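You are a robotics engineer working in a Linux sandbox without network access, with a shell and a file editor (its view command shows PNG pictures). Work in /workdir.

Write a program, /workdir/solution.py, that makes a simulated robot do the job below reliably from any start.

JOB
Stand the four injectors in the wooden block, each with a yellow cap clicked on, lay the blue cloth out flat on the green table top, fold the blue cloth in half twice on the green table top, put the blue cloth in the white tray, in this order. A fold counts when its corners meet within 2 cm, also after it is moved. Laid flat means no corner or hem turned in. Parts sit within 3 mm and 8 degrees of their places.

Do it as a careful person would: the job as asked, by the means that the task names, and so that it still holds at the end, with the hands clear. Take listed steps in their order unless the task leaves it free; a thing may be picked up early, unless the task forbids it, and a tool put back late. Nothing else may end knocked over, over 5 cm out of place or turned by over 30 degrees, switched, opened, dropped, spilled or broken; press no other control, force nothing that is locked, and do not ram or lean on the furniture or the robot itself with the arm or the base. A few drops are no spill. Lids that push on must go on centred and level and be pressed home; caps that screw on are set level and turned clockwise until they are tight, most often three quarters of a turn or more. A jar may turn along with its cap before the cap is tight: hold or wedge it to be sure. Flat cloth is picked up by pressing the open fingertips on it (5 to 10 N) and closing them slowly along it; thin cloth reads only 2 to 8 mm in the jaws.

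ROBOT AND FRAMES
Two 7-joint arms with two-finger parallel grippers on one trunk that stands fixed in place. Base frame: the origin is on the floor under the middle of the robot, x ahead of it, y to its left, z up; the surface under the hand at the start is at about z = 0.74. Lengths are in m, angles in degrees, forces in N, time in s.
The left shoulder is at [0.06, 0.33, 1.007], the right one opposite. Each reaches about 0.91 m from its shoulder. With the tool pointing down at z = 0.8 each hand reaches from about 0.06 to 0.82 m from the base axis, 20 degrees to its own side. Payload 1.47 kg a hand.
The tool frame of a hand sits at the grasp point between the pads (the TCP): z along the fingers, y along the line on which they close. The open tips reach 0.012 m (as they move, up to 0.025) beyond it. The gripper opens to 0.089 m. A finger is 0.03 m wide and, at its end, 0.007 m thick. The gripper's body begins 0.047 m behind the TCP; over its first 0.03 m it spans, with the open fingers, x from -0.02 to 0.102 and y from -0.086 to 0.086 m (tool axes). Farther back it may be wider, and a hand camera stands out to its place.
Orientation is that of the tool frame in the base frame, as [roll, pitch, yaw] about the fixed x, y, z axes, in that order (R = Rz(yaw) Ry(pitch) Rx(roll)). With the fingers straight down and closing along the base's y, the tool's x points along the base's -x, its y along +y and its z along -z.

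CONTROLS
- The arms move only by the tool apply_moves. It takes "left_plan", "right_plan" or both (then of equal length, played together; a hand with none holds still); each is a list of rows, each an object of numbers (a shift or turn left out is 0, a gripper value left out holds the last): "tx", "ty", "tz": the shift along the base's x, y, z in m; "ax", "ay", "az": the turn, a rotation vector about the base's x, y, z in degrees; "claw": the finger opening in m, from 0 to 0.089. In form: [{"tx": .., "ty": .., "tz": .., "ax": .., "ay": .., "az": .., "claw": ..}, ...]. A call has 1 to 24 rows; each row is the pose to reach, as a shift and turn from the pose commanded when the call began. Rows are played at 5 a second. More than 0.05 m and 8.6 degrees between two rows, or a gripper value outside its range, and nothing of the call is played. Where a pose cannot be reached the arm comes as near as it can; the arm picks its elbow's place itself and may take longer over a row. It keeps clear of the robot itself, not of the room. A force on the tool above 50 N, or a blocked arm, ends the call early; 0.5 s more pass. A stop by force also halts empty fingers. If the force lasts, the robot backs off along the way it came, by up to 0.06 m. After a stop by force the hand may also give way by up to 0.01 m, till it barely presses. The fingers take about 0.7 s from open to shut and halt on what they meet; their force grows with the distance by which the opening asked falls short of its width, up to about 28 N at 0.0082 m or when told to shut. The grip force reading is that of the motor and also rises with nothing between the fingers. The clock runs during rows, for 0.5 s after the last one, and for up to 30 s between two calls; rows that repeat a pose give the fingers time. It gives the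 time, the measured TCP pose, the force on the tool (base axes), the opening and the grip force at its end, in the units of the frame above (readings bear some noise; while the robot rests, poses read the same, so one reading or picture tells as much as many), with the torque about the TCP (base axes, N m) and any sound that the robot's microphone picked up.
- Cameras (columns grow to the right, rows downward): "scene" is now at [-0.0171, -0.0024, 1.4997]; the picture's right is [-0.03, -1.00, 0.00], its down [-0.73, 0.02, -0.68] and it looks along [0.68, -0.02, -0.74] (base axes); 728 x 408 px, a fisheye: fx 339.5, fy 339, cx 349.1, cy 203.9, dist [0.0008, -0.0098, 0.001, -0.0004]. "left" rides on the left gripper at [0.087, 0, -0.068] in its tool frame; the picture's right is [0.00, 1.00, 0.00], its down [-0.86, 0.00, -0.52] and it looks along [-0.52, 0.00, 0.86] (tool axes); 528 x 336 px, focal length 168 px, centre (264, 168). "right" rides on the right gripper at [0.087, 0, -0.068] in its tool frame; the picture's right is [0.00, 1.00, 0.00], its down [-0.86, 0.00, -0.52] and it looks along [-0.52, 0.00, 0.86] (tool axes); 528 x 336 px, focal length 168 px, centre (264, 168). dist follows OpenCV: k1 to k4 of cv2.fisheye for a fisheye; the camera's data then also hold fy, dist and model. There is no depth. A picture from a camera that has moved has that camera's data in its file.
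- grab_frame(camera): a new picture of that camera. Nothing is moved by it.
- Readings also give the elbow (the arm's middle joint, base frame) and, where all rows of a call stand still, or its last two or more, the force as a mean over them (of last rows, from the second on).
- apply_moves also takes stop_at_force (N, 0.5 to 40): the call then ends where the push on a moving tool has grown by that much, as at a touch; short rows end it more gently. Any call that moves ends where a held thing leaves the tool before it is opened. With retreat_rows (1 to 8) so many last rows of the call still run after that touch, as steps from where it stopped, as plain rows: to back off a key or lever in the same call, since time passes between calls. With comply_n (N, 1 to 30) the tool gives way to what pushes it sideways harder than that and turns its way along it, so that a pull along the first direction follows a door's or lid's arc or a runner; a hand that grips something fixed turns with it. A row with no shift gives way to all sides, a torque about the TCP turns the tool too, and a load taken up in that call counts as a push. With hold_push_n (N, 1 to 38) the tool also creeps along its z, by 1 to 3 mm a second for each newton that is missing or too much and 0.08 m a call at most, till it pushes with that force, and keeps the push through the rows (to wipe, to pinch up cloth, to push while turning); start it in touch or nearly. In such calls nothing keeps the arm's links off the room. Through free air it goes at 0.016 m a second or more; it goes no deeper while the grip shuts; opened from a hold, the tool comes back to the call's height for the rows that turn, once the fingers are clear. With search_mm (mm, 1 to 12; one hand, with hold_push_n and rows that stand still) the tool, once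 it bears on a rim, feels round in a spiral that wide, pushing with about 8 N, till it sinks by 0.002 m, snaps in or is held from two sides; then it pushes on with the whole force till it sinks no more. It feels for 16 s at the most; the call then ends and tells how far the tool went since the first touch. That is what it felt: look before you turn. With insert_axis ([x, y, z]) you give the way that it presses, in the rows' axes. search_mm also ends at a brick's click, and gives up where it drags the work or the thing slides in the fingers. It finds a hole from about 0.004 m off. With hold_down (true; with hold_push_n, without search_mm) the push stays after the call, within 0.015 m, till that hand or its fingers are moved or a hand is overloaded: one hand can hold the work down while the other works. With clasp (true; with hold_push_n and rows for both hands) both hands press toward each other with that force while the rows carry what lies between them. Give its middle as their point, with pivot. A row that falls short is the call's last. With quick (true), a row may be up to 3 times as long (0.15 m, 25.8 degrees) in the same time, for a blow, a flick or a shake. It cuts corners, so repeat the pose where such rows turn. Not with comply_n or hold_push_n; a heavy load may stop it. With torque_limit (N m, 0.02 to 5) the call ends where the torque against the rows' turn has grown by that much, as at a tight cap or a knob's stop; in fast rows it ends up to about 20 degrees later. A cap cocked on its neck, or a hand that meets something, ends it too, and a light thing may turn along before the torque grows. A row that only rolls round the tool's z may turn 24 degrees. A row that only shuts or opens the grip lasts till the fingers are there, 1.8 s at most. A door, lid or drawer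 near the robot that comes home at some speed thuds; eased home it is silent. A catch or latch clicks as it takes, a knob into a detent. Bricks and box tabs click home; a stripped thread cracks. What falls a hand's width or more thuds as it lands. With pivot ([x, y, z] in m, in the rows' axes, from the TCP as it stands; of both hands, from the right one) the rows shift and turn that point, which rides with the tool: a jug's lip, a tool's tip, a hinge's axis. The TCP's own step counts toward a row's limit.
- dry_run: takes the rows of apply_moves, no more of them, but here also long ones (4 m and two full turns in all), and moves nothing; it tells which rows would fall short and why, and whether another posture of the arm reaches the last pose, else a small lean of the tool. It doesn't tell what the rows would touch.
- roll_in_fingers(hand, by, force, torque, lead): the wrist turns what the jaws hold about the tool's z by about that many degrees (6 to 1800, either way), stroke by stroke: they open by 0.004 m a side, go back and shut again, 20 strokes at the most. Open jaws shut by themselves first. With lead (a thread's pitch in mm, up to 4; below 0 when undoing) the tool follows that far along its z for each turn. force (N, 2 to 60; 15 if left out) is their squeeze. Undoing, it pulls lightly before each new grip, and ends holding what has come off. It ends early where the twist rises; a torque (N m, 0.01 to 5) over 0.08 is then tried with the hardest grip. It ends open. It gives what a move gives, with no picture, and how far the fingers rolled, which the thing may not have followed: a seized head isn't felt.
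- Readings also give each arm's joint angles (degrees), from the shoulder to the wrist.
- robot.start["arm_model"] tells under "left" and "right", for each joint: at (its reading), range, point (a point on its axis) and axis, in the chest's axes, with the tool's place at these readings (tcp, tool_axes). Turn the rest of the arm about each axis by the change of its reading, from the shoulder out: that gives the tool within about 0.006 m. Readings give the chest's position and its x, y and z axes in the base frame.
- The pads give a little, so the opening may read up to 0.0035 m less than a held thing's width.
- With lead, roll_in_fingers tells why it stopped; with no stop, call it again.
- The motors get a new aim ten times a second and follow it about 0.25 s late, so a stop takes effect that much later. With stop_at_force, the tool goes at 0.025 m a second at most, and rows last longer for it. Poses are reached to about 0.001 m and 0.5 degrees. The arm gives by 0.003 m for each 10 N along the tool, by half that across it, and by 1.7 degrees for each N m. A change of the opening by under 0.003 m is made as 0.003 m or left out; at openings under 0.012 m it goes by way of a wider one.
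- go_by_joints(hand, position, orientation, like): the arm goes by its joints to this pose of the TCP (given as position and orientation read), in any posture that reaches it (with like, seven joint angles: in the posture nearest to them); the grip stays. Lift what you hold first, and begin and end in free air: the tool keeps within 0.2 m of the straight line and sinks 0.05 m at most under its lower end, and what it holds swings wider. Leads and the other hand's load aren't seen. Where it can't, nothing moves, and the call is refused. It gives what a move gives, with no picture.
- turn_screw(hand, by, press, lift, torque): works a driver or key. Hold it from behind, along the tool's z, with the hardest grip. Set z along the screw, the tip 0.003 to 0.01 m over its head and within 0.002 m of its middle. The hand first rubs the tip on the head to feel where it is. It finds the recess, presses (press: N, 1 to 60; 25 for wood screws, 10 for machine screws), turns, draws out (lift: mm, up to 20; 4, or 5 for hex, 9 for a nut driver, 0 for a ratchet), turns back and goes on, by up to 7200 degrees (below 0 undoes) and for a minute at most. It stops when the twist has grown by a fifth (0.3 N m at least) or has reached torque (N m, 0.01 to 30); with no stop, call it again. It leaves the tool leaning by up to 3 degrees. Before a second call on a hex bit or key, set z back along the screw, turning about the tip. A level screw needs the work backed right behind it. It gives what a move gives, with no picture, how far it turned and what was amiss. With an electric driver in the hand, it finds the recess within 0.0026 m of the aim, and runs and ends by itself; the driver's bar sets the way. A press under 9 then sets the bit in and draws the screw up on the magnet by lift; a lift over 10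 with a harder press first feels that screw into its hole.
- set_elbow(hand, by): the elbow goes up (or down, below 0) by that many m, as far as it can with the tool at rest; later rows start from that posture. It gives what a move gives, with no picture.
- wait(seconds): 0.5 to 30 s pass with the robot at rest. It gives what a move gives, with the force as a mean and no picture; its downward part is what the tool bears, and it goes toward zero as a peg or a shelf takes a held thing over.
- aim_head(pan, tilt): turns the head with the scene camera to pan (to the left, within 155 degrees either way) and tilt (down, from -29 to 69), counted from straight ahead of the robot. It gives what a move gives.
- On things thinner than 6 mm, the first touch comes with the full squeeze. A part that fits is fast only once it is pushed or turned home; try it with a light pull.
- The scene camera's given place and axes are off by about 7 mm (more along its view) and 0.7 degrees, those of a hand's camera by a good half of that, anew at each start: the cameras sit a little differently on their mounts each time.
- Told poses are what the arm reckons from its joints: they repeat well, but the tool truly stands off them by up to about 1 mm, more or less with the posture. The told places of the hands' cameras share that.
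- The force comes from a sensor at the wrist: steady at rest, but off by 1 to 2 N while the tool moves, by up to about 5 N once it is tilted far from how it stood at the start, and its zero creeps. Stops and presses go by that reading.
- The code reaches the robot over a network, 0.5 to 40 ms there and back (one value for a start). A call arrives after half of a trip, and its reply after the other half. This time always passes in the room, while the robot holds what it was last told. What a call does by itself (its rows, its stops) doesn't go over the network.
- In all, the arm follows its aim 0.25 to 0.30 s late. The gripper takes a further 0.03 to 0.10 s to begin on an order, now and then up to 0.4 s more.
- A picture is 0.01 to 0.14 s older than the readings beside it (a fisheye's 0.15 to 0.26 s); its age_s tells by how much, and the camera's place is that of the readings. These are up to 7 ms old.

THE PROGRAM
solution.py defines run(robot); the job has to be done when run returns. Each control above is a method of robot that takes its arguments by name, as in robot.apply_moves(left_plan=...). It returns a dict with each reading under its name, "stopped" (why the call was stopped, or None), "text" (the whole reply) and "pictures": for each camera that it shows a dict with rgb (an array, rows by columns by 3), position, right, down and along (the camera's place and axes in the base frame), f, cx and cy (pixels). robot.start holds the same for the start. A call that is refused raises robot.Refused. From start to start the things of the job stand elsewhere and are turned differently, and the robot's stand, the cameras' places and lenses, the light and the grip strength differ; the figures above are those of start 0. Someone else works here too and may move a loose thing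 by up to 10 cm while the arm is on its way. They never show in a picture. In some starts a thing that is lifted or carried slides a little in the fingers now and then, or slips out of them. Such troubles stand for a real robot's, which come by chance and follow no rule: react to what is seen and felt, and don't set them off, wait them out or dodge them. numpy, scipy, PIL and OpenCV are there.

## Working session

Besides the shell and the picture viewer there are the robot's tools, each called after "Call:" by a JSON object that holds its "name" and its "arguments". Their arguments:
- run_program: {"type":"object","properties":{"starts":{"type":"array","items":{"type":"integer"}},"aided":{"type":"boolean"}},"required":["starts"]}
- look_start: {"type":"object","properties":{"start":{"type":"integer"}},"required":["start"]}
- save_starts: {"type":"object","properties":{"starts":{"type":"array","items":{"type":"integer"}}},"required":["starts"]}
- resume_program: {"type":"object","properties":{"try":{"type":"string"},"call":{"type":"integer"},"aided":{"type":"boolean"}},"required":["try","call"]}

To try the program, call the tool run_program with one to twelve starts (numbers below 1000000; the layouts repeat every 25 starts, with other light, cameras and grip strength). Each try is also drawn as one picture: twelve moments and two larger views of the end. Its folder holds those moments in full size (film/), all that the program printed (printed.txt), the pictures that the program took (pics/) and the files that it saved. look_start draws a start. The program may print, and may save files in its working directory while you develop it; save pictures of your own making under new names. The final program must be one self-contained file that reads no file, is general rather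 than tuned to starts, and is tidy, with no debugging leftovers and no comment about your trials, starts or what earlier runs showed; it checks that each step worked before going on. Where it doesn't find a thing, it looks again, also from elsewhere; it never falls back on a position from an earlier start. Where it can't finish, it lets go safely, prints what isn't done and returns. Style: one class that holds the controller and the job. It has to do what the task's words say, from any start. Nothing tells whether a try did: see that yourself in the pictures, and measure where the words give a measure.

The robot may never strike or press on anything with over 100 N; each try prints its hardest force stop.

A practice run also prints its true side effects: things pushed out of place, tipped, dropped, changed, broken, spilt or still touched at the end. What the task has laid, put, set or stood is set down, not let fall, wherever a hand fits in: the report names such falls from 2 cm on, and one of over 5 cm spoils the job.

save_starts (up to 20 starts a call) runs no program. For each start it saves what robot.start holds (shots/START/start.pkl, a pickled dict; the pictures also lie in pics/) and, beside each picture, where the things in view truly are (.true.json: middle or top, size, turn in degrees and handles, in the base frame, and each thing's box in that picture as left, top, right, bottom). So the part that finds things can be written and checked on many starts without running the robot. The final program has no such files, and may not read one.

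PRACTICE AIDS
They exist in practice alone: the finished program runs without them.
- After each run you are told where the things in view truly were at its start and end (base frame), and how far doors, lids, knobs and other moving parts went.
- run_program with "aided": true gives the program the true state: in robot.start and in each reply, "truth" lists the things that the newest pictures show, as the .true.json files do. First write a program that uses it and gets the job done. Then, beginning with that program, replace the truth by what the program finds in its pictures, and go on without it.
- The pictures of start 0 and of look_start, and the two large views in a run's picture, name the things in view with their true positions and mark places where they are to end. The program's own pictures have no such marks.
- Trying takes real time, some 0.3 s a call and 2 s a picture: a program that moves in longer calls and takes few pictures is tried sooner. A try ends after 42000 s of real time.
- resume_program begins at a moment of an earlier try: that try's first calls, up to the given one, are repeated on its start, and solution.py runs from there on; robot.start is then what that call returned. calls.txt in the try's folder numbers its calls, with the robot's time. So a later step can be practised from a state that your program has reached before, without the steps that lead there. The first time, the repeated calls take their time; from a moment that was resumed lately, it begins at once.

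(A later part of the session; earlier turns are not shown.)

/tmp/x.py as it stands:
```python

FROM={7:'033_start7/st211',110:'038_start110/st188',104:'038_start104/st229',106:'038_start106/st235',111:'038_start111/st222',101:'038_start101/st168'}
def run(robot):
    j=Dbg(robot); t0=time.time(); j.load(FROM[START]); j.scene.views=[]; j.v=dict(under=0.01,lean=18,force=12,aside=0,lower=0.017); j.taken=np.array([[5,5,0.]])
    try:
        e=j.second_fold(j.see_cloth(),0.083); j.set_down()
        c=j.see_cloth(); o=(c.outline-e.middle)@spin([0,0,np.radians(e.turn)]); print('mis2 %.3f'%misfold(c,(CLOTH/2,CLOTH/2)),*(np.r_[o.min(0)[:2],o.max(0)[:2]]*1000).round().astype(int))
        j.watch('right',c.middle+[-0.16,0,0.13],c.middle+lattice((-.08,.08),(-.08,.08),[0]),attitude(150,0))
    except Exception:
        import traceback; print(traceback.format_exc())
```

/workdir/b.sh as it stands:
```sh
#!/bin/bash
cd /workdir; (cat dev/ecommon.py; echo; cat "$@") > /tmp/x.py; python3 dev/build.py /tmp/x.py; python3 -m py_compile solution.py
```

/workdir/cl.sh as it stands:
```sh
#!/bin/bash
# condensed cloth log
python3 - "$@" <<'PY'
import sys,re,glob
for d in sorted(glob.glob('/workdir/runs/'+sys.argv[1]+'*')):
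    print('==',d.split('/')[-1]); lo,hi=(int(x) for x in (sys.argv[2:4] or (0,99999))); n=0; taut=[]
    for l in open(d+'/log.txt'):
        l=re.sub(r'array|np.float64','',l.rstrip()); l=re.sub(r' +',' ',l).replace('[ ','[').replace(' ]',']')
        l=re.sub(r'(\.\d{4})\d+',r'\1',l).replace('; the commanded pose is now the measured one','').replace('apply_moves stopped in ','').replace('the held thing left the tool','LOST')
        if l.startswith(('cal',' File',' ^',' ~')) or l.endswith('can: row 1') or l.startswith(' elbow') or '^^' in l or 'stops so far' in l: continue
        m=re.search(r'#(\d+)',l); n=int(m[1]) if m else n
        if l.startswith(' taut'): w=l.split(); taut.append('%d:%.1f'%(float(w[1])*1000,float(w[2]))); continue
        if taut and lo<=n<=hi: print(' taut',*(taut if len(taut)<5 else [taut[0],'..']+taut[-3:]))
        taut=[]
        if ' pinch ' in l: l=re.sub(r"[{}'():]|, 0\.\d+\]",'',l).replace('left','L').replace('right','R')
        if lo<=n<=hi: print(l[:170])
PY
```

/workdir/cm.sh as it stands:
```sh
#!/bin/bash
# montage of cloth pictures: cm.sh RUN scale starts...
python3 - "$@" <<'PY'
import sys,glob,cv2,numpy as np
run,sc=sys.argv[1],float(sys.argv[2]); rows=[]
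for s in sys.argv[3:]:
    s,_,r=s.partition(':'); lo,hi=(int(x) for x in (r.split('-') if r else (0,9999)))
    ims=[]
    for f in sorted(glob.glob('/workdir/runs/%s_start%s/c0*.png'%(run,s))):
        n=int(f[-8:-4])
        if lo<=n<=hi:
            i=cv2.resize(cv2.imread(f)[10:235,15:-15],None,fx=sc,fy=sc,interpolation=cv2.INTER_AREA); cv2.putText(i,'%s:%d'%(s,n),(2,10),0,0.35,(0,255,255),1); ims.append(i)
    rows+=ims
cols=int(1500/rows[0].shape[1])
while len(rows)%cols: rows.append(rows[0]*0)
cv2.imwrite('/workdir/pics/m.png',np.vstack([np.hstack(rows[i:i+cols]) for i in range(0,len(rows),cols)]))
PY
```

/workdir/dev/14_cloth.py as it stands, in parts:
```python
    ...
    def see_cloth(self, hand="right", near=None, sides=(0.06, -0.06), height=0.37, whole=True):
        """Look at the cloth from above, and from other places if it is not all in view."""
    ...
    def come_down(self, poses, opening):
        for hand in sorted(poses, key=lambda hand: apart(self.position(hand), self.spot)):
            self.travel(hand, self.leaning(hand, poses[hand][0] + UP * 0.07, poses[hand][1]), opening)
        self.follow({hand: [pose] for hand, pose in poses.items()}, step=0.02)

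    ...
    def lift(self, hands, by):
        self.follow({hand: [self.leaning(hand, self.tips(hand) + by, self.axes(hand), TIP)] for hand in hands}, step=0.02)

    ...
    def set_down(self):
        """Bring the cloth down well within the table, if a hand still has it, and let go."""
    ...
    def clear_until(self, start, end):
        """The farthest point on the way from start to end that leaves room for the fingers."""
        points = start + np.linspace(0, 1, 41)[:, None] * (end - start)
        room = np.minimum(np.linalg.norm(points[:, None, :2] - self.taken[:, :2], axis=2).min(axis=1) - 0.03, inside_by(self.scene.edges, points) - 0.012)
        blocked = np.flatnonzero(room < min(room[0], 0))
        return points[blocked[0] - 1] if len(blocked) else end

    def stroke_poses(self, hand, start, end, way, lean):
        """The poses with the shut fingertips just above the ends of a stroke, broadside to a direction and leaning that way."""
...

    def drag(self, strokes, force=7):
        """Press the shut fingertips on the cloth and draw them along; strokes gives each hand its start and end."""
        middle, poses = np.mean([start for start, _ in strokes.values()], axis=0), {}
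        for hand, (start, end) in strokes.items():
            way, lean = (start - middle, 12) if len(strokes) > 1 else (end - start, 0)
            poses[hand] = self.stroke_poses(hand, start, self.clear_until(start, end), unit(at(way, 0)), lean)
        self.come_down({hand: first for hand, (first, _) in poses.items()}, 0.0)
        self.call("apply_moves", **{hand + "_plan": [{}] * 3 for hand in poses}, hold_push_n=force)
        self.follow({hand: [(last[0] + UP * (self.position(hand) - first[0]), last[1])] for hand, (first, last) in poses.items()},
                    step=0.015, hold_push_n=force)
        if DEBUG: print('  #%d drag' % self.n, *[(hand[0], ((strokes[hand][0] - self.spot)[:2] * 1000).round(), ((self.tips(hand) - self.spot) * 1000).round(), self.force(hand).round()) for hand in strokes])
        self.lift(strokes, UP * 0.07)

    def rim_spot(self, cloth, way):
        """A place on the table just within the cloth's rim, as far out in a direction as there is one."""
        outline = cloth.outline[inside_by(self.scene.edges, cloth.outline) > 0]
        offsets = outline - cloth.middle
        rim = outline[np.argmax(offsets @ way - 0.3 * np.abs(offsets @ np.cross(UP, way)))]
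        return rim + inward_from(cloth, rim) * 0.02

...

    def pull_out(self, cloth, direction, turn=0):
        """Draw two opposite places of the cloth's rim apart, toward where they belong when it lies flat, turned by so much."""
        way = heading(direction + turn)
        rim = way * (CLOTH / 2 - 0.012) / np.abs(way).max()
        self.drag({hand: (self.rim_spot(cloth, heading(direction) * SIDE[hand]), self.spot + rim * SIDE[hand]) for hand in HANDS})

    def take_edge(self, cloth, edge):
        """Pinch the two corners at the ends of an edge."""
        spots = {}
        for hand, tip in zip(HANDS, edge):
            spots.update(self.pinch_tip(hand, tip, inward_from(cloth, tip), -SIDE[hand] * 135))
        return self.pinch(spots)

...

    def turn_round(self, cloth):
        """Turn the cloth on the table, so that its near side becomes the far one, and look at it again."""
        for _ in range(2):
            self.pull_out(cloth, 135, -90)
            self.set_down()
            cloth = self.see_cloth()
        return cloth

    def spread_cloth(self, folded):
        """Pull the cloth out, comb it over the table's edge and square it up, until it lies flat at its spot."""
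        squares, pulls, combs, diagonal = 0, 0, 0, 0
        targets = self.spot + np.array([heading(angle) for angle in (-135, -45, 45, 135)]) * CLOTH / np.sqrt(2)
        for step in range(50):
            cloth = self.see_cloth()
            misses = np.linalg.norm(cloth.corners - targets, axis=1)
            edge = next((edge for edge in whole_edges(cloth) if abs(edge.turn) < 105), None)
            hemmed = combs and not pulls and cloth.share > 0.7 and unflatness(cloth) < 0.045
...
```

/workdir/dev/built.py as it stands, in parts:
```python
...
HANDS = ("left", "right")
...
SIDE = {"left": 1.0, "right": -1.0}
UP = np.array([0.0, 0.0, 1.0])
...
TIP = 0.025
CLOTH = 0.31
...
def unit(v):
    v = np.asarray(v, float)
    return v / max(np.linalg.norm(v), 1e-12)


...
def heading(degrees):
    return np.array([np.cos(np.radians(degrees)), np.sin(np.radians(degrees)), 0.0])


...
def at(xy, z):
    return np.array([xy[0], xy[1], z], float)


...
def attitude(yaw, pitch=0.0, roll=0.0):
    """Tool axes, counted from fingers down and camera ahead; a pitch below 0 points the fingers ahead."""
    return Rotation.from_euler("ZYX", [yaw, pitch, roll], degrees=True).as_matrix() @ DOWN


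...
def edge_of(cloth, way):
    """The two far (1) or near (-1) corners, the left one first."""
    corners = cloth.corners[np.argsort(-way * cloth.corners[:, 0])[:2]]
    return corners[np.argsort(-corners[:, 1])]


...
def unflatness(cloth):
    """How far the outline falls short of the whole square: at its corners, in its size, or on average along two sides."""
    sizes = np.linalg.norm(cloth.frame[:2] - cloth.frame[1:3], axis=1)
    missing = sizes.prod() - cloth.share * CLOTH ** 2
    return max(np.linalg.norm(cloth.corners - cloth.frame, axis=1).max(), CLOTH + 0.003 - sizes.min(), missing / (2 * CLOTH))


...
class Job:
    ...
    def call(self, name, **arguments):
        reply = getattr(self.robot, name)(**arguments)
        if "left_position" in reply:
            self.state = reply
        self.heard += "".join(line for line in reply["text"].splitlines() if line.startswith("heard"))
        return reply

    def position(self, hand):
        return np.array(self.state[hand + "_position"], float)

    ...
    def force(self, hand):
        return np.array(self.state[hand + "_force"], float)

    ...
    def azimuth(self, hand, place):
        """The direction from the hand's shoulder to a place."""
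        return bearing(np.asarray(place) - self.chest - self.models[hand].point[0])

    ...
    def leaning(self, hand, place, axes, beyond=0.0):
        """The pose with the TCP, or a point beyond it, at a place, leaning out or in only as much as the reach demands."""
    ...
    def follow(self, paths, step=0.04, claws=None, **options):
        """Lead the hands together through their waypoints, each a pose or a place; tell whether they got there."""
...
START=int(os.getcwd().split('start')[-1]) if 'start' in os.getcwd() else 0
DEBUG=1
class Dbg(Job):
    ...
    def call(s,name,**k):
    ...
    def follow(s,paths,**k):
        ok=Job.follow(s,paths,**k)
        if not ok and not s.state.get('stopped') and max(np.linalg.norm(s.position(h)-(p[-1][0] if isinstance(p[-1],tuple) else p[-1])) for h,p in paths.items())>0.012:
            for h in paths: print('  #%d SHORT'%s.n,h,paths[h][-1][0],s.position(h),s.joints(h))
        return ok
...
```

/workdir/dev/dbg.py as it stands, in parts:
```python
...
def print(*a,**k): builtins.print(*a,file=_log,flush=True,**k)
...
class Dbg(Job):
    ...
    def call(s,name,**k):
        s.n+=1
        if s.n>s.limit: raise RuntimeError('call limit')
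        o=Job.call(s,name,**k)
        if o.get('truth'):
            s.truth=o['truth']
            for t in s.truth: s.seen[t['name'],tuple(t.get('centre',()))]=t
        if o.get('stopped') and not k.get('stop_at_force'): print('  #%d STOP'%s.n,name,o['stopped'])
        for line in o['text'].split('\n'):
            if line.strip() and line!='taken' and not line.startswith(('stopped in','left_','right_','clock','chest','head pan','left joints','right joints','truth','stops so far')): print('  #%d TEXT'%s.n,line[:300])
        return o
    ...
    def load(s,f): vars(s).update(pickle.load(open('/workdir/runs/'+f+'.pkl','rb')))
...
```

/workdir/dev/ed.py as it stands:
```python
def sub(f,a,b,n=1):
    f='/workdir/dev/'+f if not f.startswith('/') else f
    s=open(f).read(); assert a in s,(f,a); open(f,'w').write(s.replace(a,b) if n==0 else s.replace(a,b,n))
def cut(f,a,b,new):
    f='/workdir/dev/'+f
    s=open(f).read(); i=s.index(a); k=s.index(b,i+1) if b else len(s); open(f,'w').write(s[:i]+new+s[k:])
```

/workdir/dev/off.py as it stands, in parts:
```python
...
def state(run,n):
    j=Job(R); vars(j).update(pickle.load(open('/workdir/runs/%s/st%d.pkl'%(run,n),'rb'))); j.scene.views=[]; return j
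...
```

View /workdir/pics/m.png

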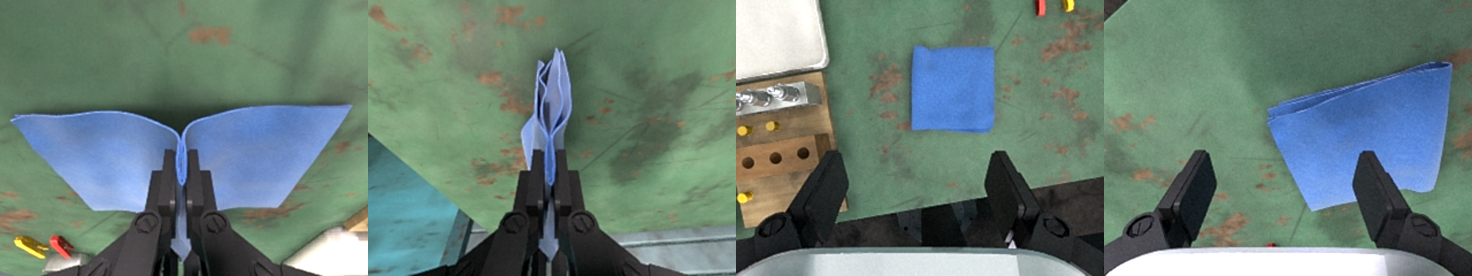

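```bash
cd /workdir && sed -i "s/'truth','stops so far')/'truth','stops so far','hardest press')/" dev/dbg.py; ./cl.sh 038_start111 372 417 | grep -v "hardest" | sed 's/hand out of reach, approached as far as the arm can//' | cut -c1-150 | awk 'NR<16 || NR>30'; grep -n "elbow\|row 1" runs/038_start111/log.txt | head -5 | cut -c1-200; python3 -c "
import pickle; s=pickle.load(open('shots/0/start.pkl','rb')); print(s['arm_model']['right']['range'])"; for s in 100 104 105; do grep -B2 -A1 "STOP" runs/038_start$s/log.txt | grep -v "^#" | cut -c1-220|head -4; done
```

```text
== 038_start111
#372 817s CLOTH 0.525 0.51 0.759 (-143,-177,6) (-109,134,2) (-110,126,1) (-132,-188,1)
mis1 0.0113
 fold2 right 18 -24 -0.05 0.03 1.04
 #380 pinch R [0.003, -0.04 , -8, 0.0034, L [-0.103, -0.025, 172, 0.0023
#382 843 tent (-156,-133,7) (-108,110,2) (-103,112,1) (-125,-179,2) w 0.0023 0.0034
 #385 TEXT left : row 3 (row 3: the arm would meet the other arm; short by 0.01 m and 0.0 degrees)
 #385 SHORT left 0.4872 [0.4881 -0.134 0.8048] [28.6 42.4 25.2 88.3 -25.4 51.7 -124.4]
 #385 SHORT right 0.6200 [0.6199 -0.1518 0.8168] [-143.4 -51.6 145.2 71.5 31.9 83.6 7.5]
 #386 TEXT left : row 1 (row 1: the arm would meet the other arm; short by 0.005 m and 0.0 degrees)
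 #386 SHORT left [0.3801 0.4499 1.0868] [0.4881 -0.1339 0.8099] [28.5 42. 25.4 88.2 -25.1 52.3 -124.6]
 #388 TEXT right : row 7 (row 7: the arm would meet the other arm; short by 0.031 m and 7.0 degrees)
 #388 SHORT right [0.5549 -0.0422 1.0076] [0.5823 -0.0873 0.9272] [-121.3 -20. 144.4 104.6 7.2 51.2 30.5]
 #391 TEXT right : row 3 (row 3: the arm would meet the other arm; short by 0.019 m and 3.0 degrees)
 #391 SHORT right [0.5302 -0.1809 1.0218] [0.5762 -0.0984 0.9375] [-120.7 -16.6 143.5 107.3 5.9 50.5 27.9]
 #413 TEXT left : row 3 (row 3: the arm would meet the other arm; short by 0.007 m and 7.0 degrees)
 #413 SHORT left [0.6165 -0.0501 0.8435] [0.4879 -0.134 0.81] [28.5 42. 25.4 88.2 -25.1 52.3 -124.6]
 #414 TEXT left : row 1 (row 1: the arm would meet the other arm; short by 0.006 m and 7.0 degrees)
 #414 TEXT right : row 1 (row 1: the arm would meet the other arm; short by 0.01 m and 1.0 degrees)
 #414 SHORT left [0.6165 -0.0501 0.7735] [0.4879 -0.1339 0.81] [28.5 42. 25.4 88.2 -25.1 52.3 -124.6]
 #414 SHORT right [0.5877 -0.2583 0.7735] [0.5767 -0.0987 0.9378] [-120.8 -16.6 143.4 107.3 5.9 50.6 27.9]
 #416 STOP row 6 (right hand): the force on the tool passed its limit at 61 N (the readings are from after the stop) (hand on the other arm)
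 #416 TEXT the left wrist leant on something, up to 58 N
 #416 drag ('l', ([20., 54.]), ([-108., -33., 29.]), ([-2., -0., 0.])) ('r', ([-8., -144.]), ([-10., -8., 151.]), ([1., -1., 1.]))
1:  #26 TEXT right hand out of reach, approached as far as the arm can: row 1
3:  #47 TEXT left hand out of reach, approached as far as the arm can: row 1
5:  #50 TEXT left hand out of reach, approached as far as the arm can: row 1
6:  #58 TEXT left hand out of reach, approached as far as the arm can: row 1
13:  #91 TEXT right hand out of reach, approached as far as the arm can: row 1
[[-175.0, 175.0], [-116.0, 118.0], [-175.0, 175.0], [-3.0, 181.0], [-175.0, 175.0], [-95.0, 178.0], [-175.0, 175.0]]
  flat 0.1341 [ 84. 225. 152. 106.] (3.0, -15)
  #470 STOP apply_moves stopped in row 13 (right hand): the force on the tool passed its limit at 51 N (the readings are from after the stop); the commanded pose is now the measured one
  #470 drag ('l', array([-145.,   42.]), array([-111.,   35.,    9.]), array([11., -2.,  1.])) ('r', array([-19., -27.]), array([104., -22.,   3.]), array([-11.,   0.,   6.]))
  flat 0.1490 [187. 138.  94. 146.] (4.5, -9)
  #279 TEXT right hand out of reach, approached as far as the arm can: row 1
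  #283 STOP apply_moves stopped in row 8 (right hand): the force on the tool passed its limit at 62 N (the readings are from after the stop); the commanded pose is now the measured one
  #283 drag ('l', array([-56.,  -4.]), array([-90.,  32.,  15.]), array([11., -3.,  0.])) ('r', array([ 55., -49.]), array([ 97., -19.,   4.]), array([-11.,   2.,   5.]))
  flat 0.1498 [185. 126.  98. 163.] (8.7, -8)
  #299 STOP apply_moves stopped in row 9 (left hand): the force on the tool passed its limit at 66 N (the readings are from after the stop); the commanded pose is now the measured one
  #299 drag ('l', array([-37.,  -1.]), array([-113.,   37.,    4.]), array([1., 0., 2.])) ('r', array([ 82., -53.]), array([127., -47.,   1.]), array([-0., -0., -0.]))
--
```

```bash
cd /workdir && ./cm.sh 038 0.92 107:155-352 113:130-290 106:675-710 83:740-762 114:815-828 101:480-490
```

```text
(no output)
```

View /workdir/pics/m.png

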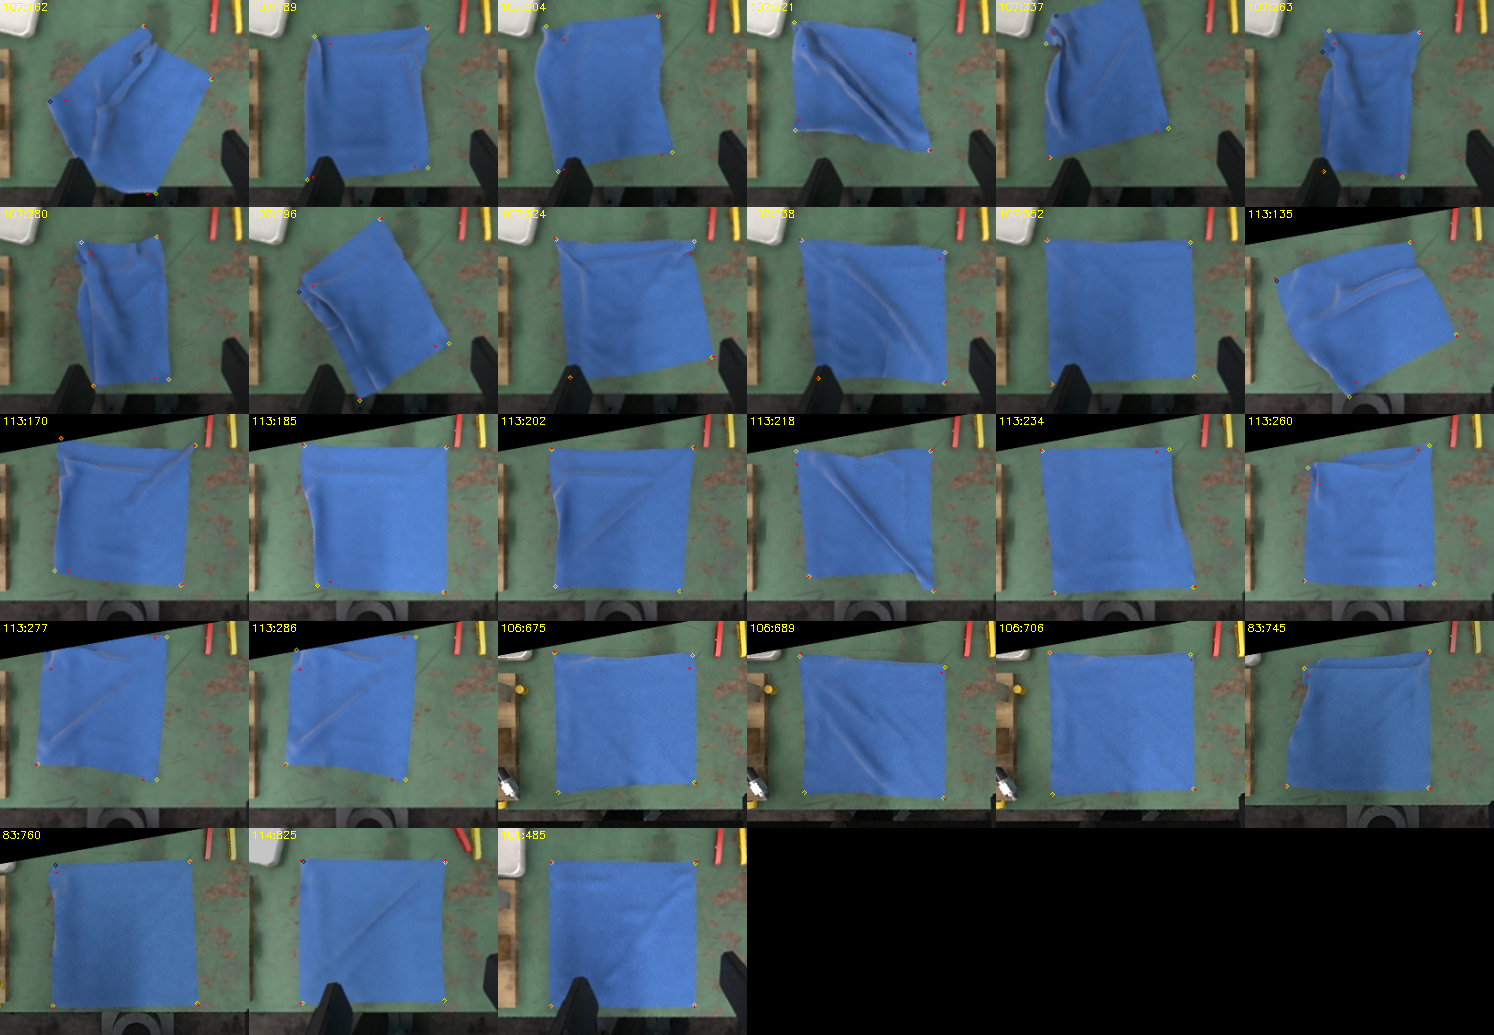

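```bash
cd /workdir && python3 - <<'E'
exec(open('dev/off.py').read())
import re
for d in sorted(glob.glob('runs/038*')):
    L=open(d+'/log.txt').read().split('\n'); out=[]; 
    for i,l in enumerate(L):
        if 'CLOTH' in l and L[i+1].startswith('  flat'):
            K=np.array([[int(x) for x in k] for k in re.findall(r'\((-?\d+),(-?\d+),(-?\d+)\)',l)]); n=int(l.split()[0][1:]); u=float(L[i+1].split()[1])
            if len(K)==4 and u<0.046 and (n<330 or u<0.013):
                st=pickle.load(open(d+'/st%d.pkl'%n,'rb')); o=((st['outline']-st['spot'])[:,:2]*1000).astype(np.float32)
                tips=[o[np.argmax(o@unit(k[:2]-o.mean(0)))] for k in K]
                out.append('%d/%d'%(n,u*1000)+''.join(' %s%s%dz%d'%('NF'[int(k[0]>0)],'RL'[int(k[1]>0)],np.linalg.norm(t-k[:2]),k[2]) for k,t in zip(K,tips) if np.linalg.norm(t-k[:2])>11))
    print(d.split('start')[1],'; '.join(out))
E
```

```text
100 194/22; 210/8; 893/8 NL28z1 NL59z4 NR112z40 NR137z-113
101 121/42 FR30z1; 135/31; 149/7; 485/7
102 174/16; 191/11; 205/6
104 176/15; 193/9; 208/6
105 152/24; 166/21; 180/7
106 172/28; 186/11; 202/10; 216/6; 706/11
107 189/45 NR25z1 NL12z1 FL38z1; 204/32 NR21z1 NL14z1 FL47z1; 324/37 FR29z1; 352/11 FR13z1
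110 142/12; 156/24; 170/7; 318/37; 332/10; 346/8
111 190/15; 204/8
113 170/21 NL27z1; 185/37 NL28z1; 202/30 NL26z1
114 179/38 FR20z1; 193/30 FR24z1; 207/13 FR12z19; 221/16; 235/7; 825/10
83 164/30; 181/15; 196/8; 760/12 FL13z1
```

```bash
cd /workdir && python3 - <<'E'
exec(open('dev/ed.py').read())
f='14_cloth.py'
cut(f,'    def drag(','    def rim_spot','''    def sweep(self, paths, force=7):
        """Press the shut fingertips on the cloth at the first poses of their paths, and draw them along the others."""
        self.come_down({hand: path[0] for hand, path in paths.items()}, 0.0)
        self.call("apply_moves", **{hand + "_plan": [{}] * 3 for hand in paths}, hold_push_n=force)
        self.follow({hand: [(place + UP * (self.position(hand) - path[0][0]), axes) for place, axes in path[1:]] for hand, path in paths.items()},
                    step=0.015, hold_push_n=force, stop_at_force=18)
        if DEBUG: print('  #%d drag' % self.n, *[(hand[0], ((paths[hand][0][0] - self.spot)[:2] * 1000).round(), ((self.tips(hand) - self.spot) * 1000).round(), self.force(hand).round()) for hand in paths], self.state["stopped"] or '')
        self.lift(paths, UP * 0.07)

    def drag(self, strokes):
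        """Draw the cloth along in straight strokes; strokes gives each hand its start and end."""
        middle, paths = np.mean([start for start, _ in strokes.values()], axis=0), {}
        for hand, (start, end) in strokes.items():
            way, lean = (start - middle, 12) if len(strokes) > 1 else (end - start, 0)
            paths[hand] = self.stroke_poses(hand, start, self.clear_until(start, end), unit(at(way, 0)), lean)
        self.sweep(paths)

''')
cut(f,'    def pull_out(','    def take_edge','''    def pull_out(self, cloth, direction, other=None):
        """Draw two places of the cloth's rim, opposite ones if no other is named, toward where they belong when it lies flat."""
        ways = dict(zip(HANDS, (heading(direction), heading(direction + 180 if other is None else other))))
        self.drag({hand: (self.rim_spot(cloth, way), self.spot + way * (CLOTH / 2 - 0.012) / np.abs(way).max()) for hand, way in ways.items()})

''')
cut(f,'    def turn_round(','    def spread_cloth','''    def turn_cloth(self, cloth, way):
        """Turn the cloth on the table by a quarter, to the left (1) or to the right (-1)."""
        paths = {}
        for hand in HANDS:
            paths[hand] = [self.leaning(hand, at(middle + heading(90 + turn) * SIDE[hand] * 0.15, self.scene.table + 0.009),
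                                        attitude(self.azimuth(hand, self.spot) + turn), TIP)
                           for middle, turn in zip(np.linspace(cloth.middle, self.spot, 7), np.linspace(-50, 50, 7) * way)]
        self.sweep(paths)

    def wipe_hem(self, cloth):
        """Slide the cloth's near side out over the table's edge and back, which turns out a hem that lies under it."""
        starts = cloth.middle + (edge_of(cloth, -1) - cloth.middle) * [0.55, 0.7, 0]
        self.drag({hand: (start, start - [0.1, 0, 0]) for hand, start in zip(HANDS, starts)})
        self.set_down()
        self.pull_out(self.see_cloth(), 45, -45)

''')
E
cat > dev/e23.py <<'E'
FROM={113:'038_start113/st185',107:'038_start107/st189',83:'037_start83/st187'}
def run(robot):
    j=Dbg(robot); t0=time.time(); j.load(FROM[START]); j.scene.views=[]
    def see():
        j.set_down(); c=j.see_cloth(); print('  flat %.4f'%unflatness(c)); return c
    try:
        j.turn_cloth(see(),1); j.wipe_hem(see()); j.pull_out(see(),45); see()
    except Exception:
        import traceback; print(traceback.format_exc())
E
./b.sh dev/e23.py
```

```text
(no output)
```

Call:
{"name": "resume_program", "arguments": {"try": "038_start113", "call": 185, "aided": true}}

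```text
start 113: the program ran to its end; ended at 541 s after 72 calls; force stops 0; side effects: none; picture: runs/040_start113/film.png
truly, at the start (base frame, m): tested injector middle [0.67, 0.294, 0.802], turned -90.0 degrees; tested injector middle [0.67, 0.248, 0.802], turned -90.0 degrees; tested injector middle [0.67, 0.202, 0.802], turned -90.0 degrees; tested injector middle [0.67, 0.156, 0.802], turned -90.0 degrees; yellow dust cap middle [0.464, 0.317, 0.759], turned 75.0 degrees; yellow dust cap middle [0.458, 0.233, 0.759], turned 136.0 degrees; yellow dust cap middle [0.469, 0.177, 0.759], turned 54.0 degrees; blue cloth middle [0.558, -0.399, 0.757], its own corners [[0.683, -0.403, 0.741], [0.604, -0.473, 0.741], [0.48, -0.414, 0.741], [0.51, -0.272, 0.741]], 37% lying open; green table top top [0.77, 0.04, 0.74], turned -90.0 degrees; cloth tray top [0.871, 0.193, 0.744], turned -87.0 degrees; orange t-shirt middle [0.563, 0.505, 0.783], its own corners (two of the hem, then the upper outer ends) [[0.444, 0.505, 0.749], [0.602, 0.521, 0.745], [0.464, 0.39, 0.756], [0.485, 0.586, 0.749]], the middle of its top edge [0.691, 0.434, 0.746], 14% lying open; laundry tray middle [0.57, 0.497, 0.762], turned -90.0 degrees
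truly, at the end (base frame, m): tested injector middle [0.67, 0.294, 0.802], turned -90.0 degrees; tested injector middle [0.67, 0.248, 0.802], turned -90.0 degrees; tested injector middle [0.67, 0.202, 0.802], turned -90.0 degrees; tested injector middle [0.67, 0.156, 0.802], turned -90.0 degrees; yellow dust cap middle [0.464, 0.317, 0.759], turned 75.0 degrees; yellow dust cap middle [0.458, 0.233, 0.759], turned 136.0 degrees; yellow dust cap middle [0.624, 0.223, 0.759], turned -62.0 degrees; yellow dust cap middle [0.469, 0.177, 0.759], turned 54.0 degrees; blue cloth middle [0.595, -0.124, 0.741], its own corners [[0.753, 0.032, 0.745], [0.751, -0.283, 0.741], [0.438, -0.281, 0.741], [0.439, 0.034, 0.742]], 100% lying open; green table top top [0.77, 0.04, 0.74], turned -90.0 degrees; cloth tray top [0.871, 0.193, 0.744], turned -87.0 degrees; orange t-shirt middle [0.563, 0.505, 0.783], its own corners (two of the hem, then the upper outer ends) [[0.444, 0.505, 0.749], [0.602, 0.521, 0.745], [0.464, 0.39, 0.756], [0.485, 0.586, 0.749]], the middle of its top edge [0.691, 0.434, 0.746], 14% lying open; laundry tray middle [0.57, 0.497, 0.762], turned -90.0 degrees; red peg middle [0.785, -0.305, 0.746], turned -4.0 degrees; yellow peg middle [0.786, -0.355, 0.746], turned 5.0 degrees; carrying block middle [0.572, 0.225, 0.777], turned -90.0 degrees
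```

```bash
cd /workdir; ./cl.sh 040; ./cm.sh 040 1 113
```

```text
== 040_start113
#9 381s CLOTH 0.962 0.94 0.756 (160,-160,7) (-156,-156,1) (-134,93,1) (165,153,2)
 flat 0.0377
 #14 drag ('l', ([116., 89.]), ([-112., 95., 0.]), ([2., 1., 7.])) ('r', ([-108., -107.]), ([117., -97., 0.]), ([0., -2., 6.]))
#25 428s CLOTH 0.957 0.92 0.756 (122,173,7) (172,-138,1) (-77,-159,1) (-186,124,0)
 flat 0.0429
 #30 drag ('l', ([-103., 92.]), ([-160., 85., 2.]), ([3., 1., 7.])) ('r', ([-57., -124.]), ([-156., -119., 1.]), ([3., -1., 7.]))
#40 465s CLOTH 0.805 0.81 0.747 (73,135,7) (65,-181,1) (-179,-161,-65) (-179,139,-62)
 #46 drag ('l', ([56., 124.]), ([143., 140., 4.]), ([-1., 0., 7.])) ('r', ([51., -167.]), ([144., -142., 1.]), ([-1., -0., 7.]))
#57 505s CLOTH 1.028 1.0 0.747 (158,156,5) (157,-159,1) (-154,-153,1) (-155,158,2)
 flat 0.0100
 #62 drag ('l', ([138., 147.]), ([144., 141., 5.]), ([-1., 0., 7.])) ('r', ([-139., -141.]), ([-141., -142., 2.]), ([0., 1., 9.]))
#72 541s CLOTH 1.034 1.0 0.747 (159,156,5) (157,-159,1) (-156,-157,1) (-155,158,2)
 flat 0.0082
```

View /workdir/pics/m.png

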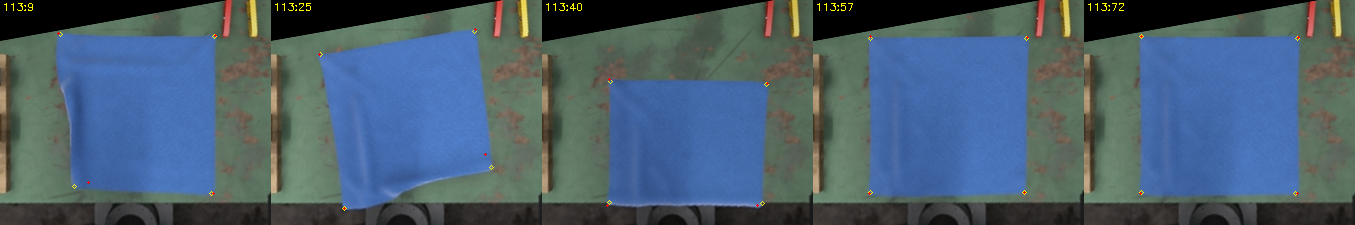

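```bash
cd /workdir && wc -l dev/*.py | tail -60 && cat dev/build.py b.sh && cat dev/00_head.py
```

```text
   101 dev/00_head.py
   119 dev/02_pictures.py
    95 dev/03_shapes.py
   308 dev/04_finding.py
   111 dev/05_planning.py
    74 dev/06_cloth.py
   217 dev/10_motion.py
   167 dev/11_looking.py
   168 dev/12_handling.py
   226 dev/13_injectors.py
   269 dev/14_cloth.py
   116 dev/15_folding.py
    33 dev/base0.py
     8 dev/build.py
  2050 dev/built.py
    11 dev/caps.py
    67 dev/dbg.py
    30 dev/e1.py
    23 dev/e10.py
    14 dev/e11.py
    33 dev/e12.py
     7 dev/e13.py
     8 dev/e14.py
    67 dev/e15.py
    14 dev/e16.py
    30 dev/e17.py
    10 dev/e18.py
    22 dev/e19.py
    54 dev/e2.py
    15 dev/e20.py
    20 dev/e21.py
     9 dev/e22.py
     9 dev/e23.py
    26 dev/e3.py
    13 dev/e4.py
    15 dev/e5.py
    16 dev/e6.py
    24 dev/e7.py
    14 dev/e8.py
     9 dev/e9.py
     0 dev/ecommon.py
     6 dev/ed.py
    66 dev/fake.py
    15 dev/mont.py
    27 dev/off.py
    10 dev/r6.py
     9 dev/show.py
    15 dev/t1.py
    37 dev/t2.py
    32 dev/t3.py
    29 dev/t4.py
    23 dev/tcommon.py
  4891 total
import sys,glob
parts=sorted(glob.glob('/workdir/dev/[0-9][0-9]_*.py'))
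s=''.join(open(p).read() for p in parts)
if len(sys.argv)>1:
    s=s.replace('\ndef run(robot):','\ndef run_final(robot):')
    s+='\n'+open('/workdir/dev/dbg.py').read()+'\n'+open(sys.argv[1]).read()
open('/workdir/solution.py','w').write(s)
open('/workdir/dev/built.py','w').write(s)
#!/bin/bash
cd /workdir; (cat dev/ecommon.py; echo; cat "$@") > /tmp/x.py; python3 dev/build.py /tmp/x.py; python3 -m py_compile solution.py
"""Stand four capped injectors in the block, then spread, fold and put away the blue cloth."""
from functools import lru_cache
from itertools import combinations, permutations, product
from types import SimpleNamespace as Record

import cv2
import numpy as np
from scipy import ndimage
from scipy.optimize import least_squares, minimize
from scipy.spatial.transform import Rotation

HANDS = ("left", "right")
OTHER = {"left": "right", "right": "left"}
SIDE = {"left": 1.0, "right": -1.0}
UP = np.array([0.0, 0.0, 1.0])
DOWN = np.diag([1.0, -1.0, -1.0])
OPEN = 0.089
TIP = 0.025
CLOTH = 0.31
ROOMY, TIGHT = 0.0028, 0.001
CAMERA_AT = np.array([0.087, 0.0, -0.068])
CAMERA_AXES = np.array([[0.0, 1.0, 0.0], [-0.8557, 0.0, -0.5175], [-0.5175, 0.0, 0.8557]]).T
TABLE_COLOUR = np.array([86, 110, 90], np.float32)


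class Trouble(Exception):
    """A step could not be done."""


# ---------------------------------------------------------------------- geometry

def unit(v):
    v = np.asarray(v, float)
    return v / max(np.linalg.norm(v), 1e-12)


def apart(a, b):
    """The level distance between two places."""
    return float(np.hypot(a[0] - b[0], a[1] - b[1]))


def heading(degrees):
    return np.array([np.cos(np.radians(degrees)), np.sin(np.radians(degrees)), 0.0])


def bearing(v):
    return float(np.degrees(np.arctan2(v[1], v[0])))


def wrap(degrees, period=360.0):
    return (degrees + period / 2) % period - period / 2


def at(xy, z):
    return np.array([xy[0], xy[1], z], float)


def spin(vector):
    """The rotation matrix of a rotation vector in radians."""
    return cv2.Rodrigues(np.asarray(vector, float))[0]


def attitude(yaw, pitch=0.0, roll=0.0):
    """Tool axes, counted from fingers down and camera ahead; a pitch below 0 points the fingers ahead."""
    return Rotation.from_euler("ZYX", [yaw, pitch, roll], degrees=True).as_matrix() @ DOWN


def trailing(yaw, roll, slant=0.0):
    """Tool axes rolled to let a cloth trail from the fingers, which slant toward the camera within the cloth's plane."""
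    return Rotation.from_euler("ZXY", [yaw, roll, -slant], degrees=True).as_matrix() @ DOWN


def tip_reach(opening):
    """How far the fingertips stand beyond the TCP at this opening."""
    return -0.030 + np.sqrt(0.055 ** 2 - (opening / 2 - 0.009) ** 2)


def arm_chain(model, joints):
    """The tool's place and axes in the chest's frame, the Jacobian and the joints' places, at these joint angles."""
    turn, shift, points, axes = np.eye(3), np.zeros(3), [], []
    for point, axis, change in zip(model.point, model.axis, np.radians(joints - model.at)):
        points.append(turn @ point + shift)
        axes.append(turn @ axis)
        turn = turn @ spin(axis * change)
        shift = points[-1] - turn @ point
    place = turn @ model.tcp + shift
    return place, turn @ model.tool_axes.T, np.hstack([np.cross(axes, place - points), axes]).T, points


def strain(joints):
    """0 for a posture at ease, 1 and more near a joint's end, full stretch or the straight wrist."""
    if joints is None:
        return np.inf
    return max(0.0, (-joints[1] - 30) / 35, (joints[3] - 130) / 30, (75 - joints[3]) / 35,
               (abs(joints[4]) - 60) / 60, (50 - joints[5]) / 30, (joints[5] - 125) / 30,
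               (abs(joints[6]) - 125) / 40)


def within_reach(joints):
    return joints is not None and 58 < joints[3] < 164
```

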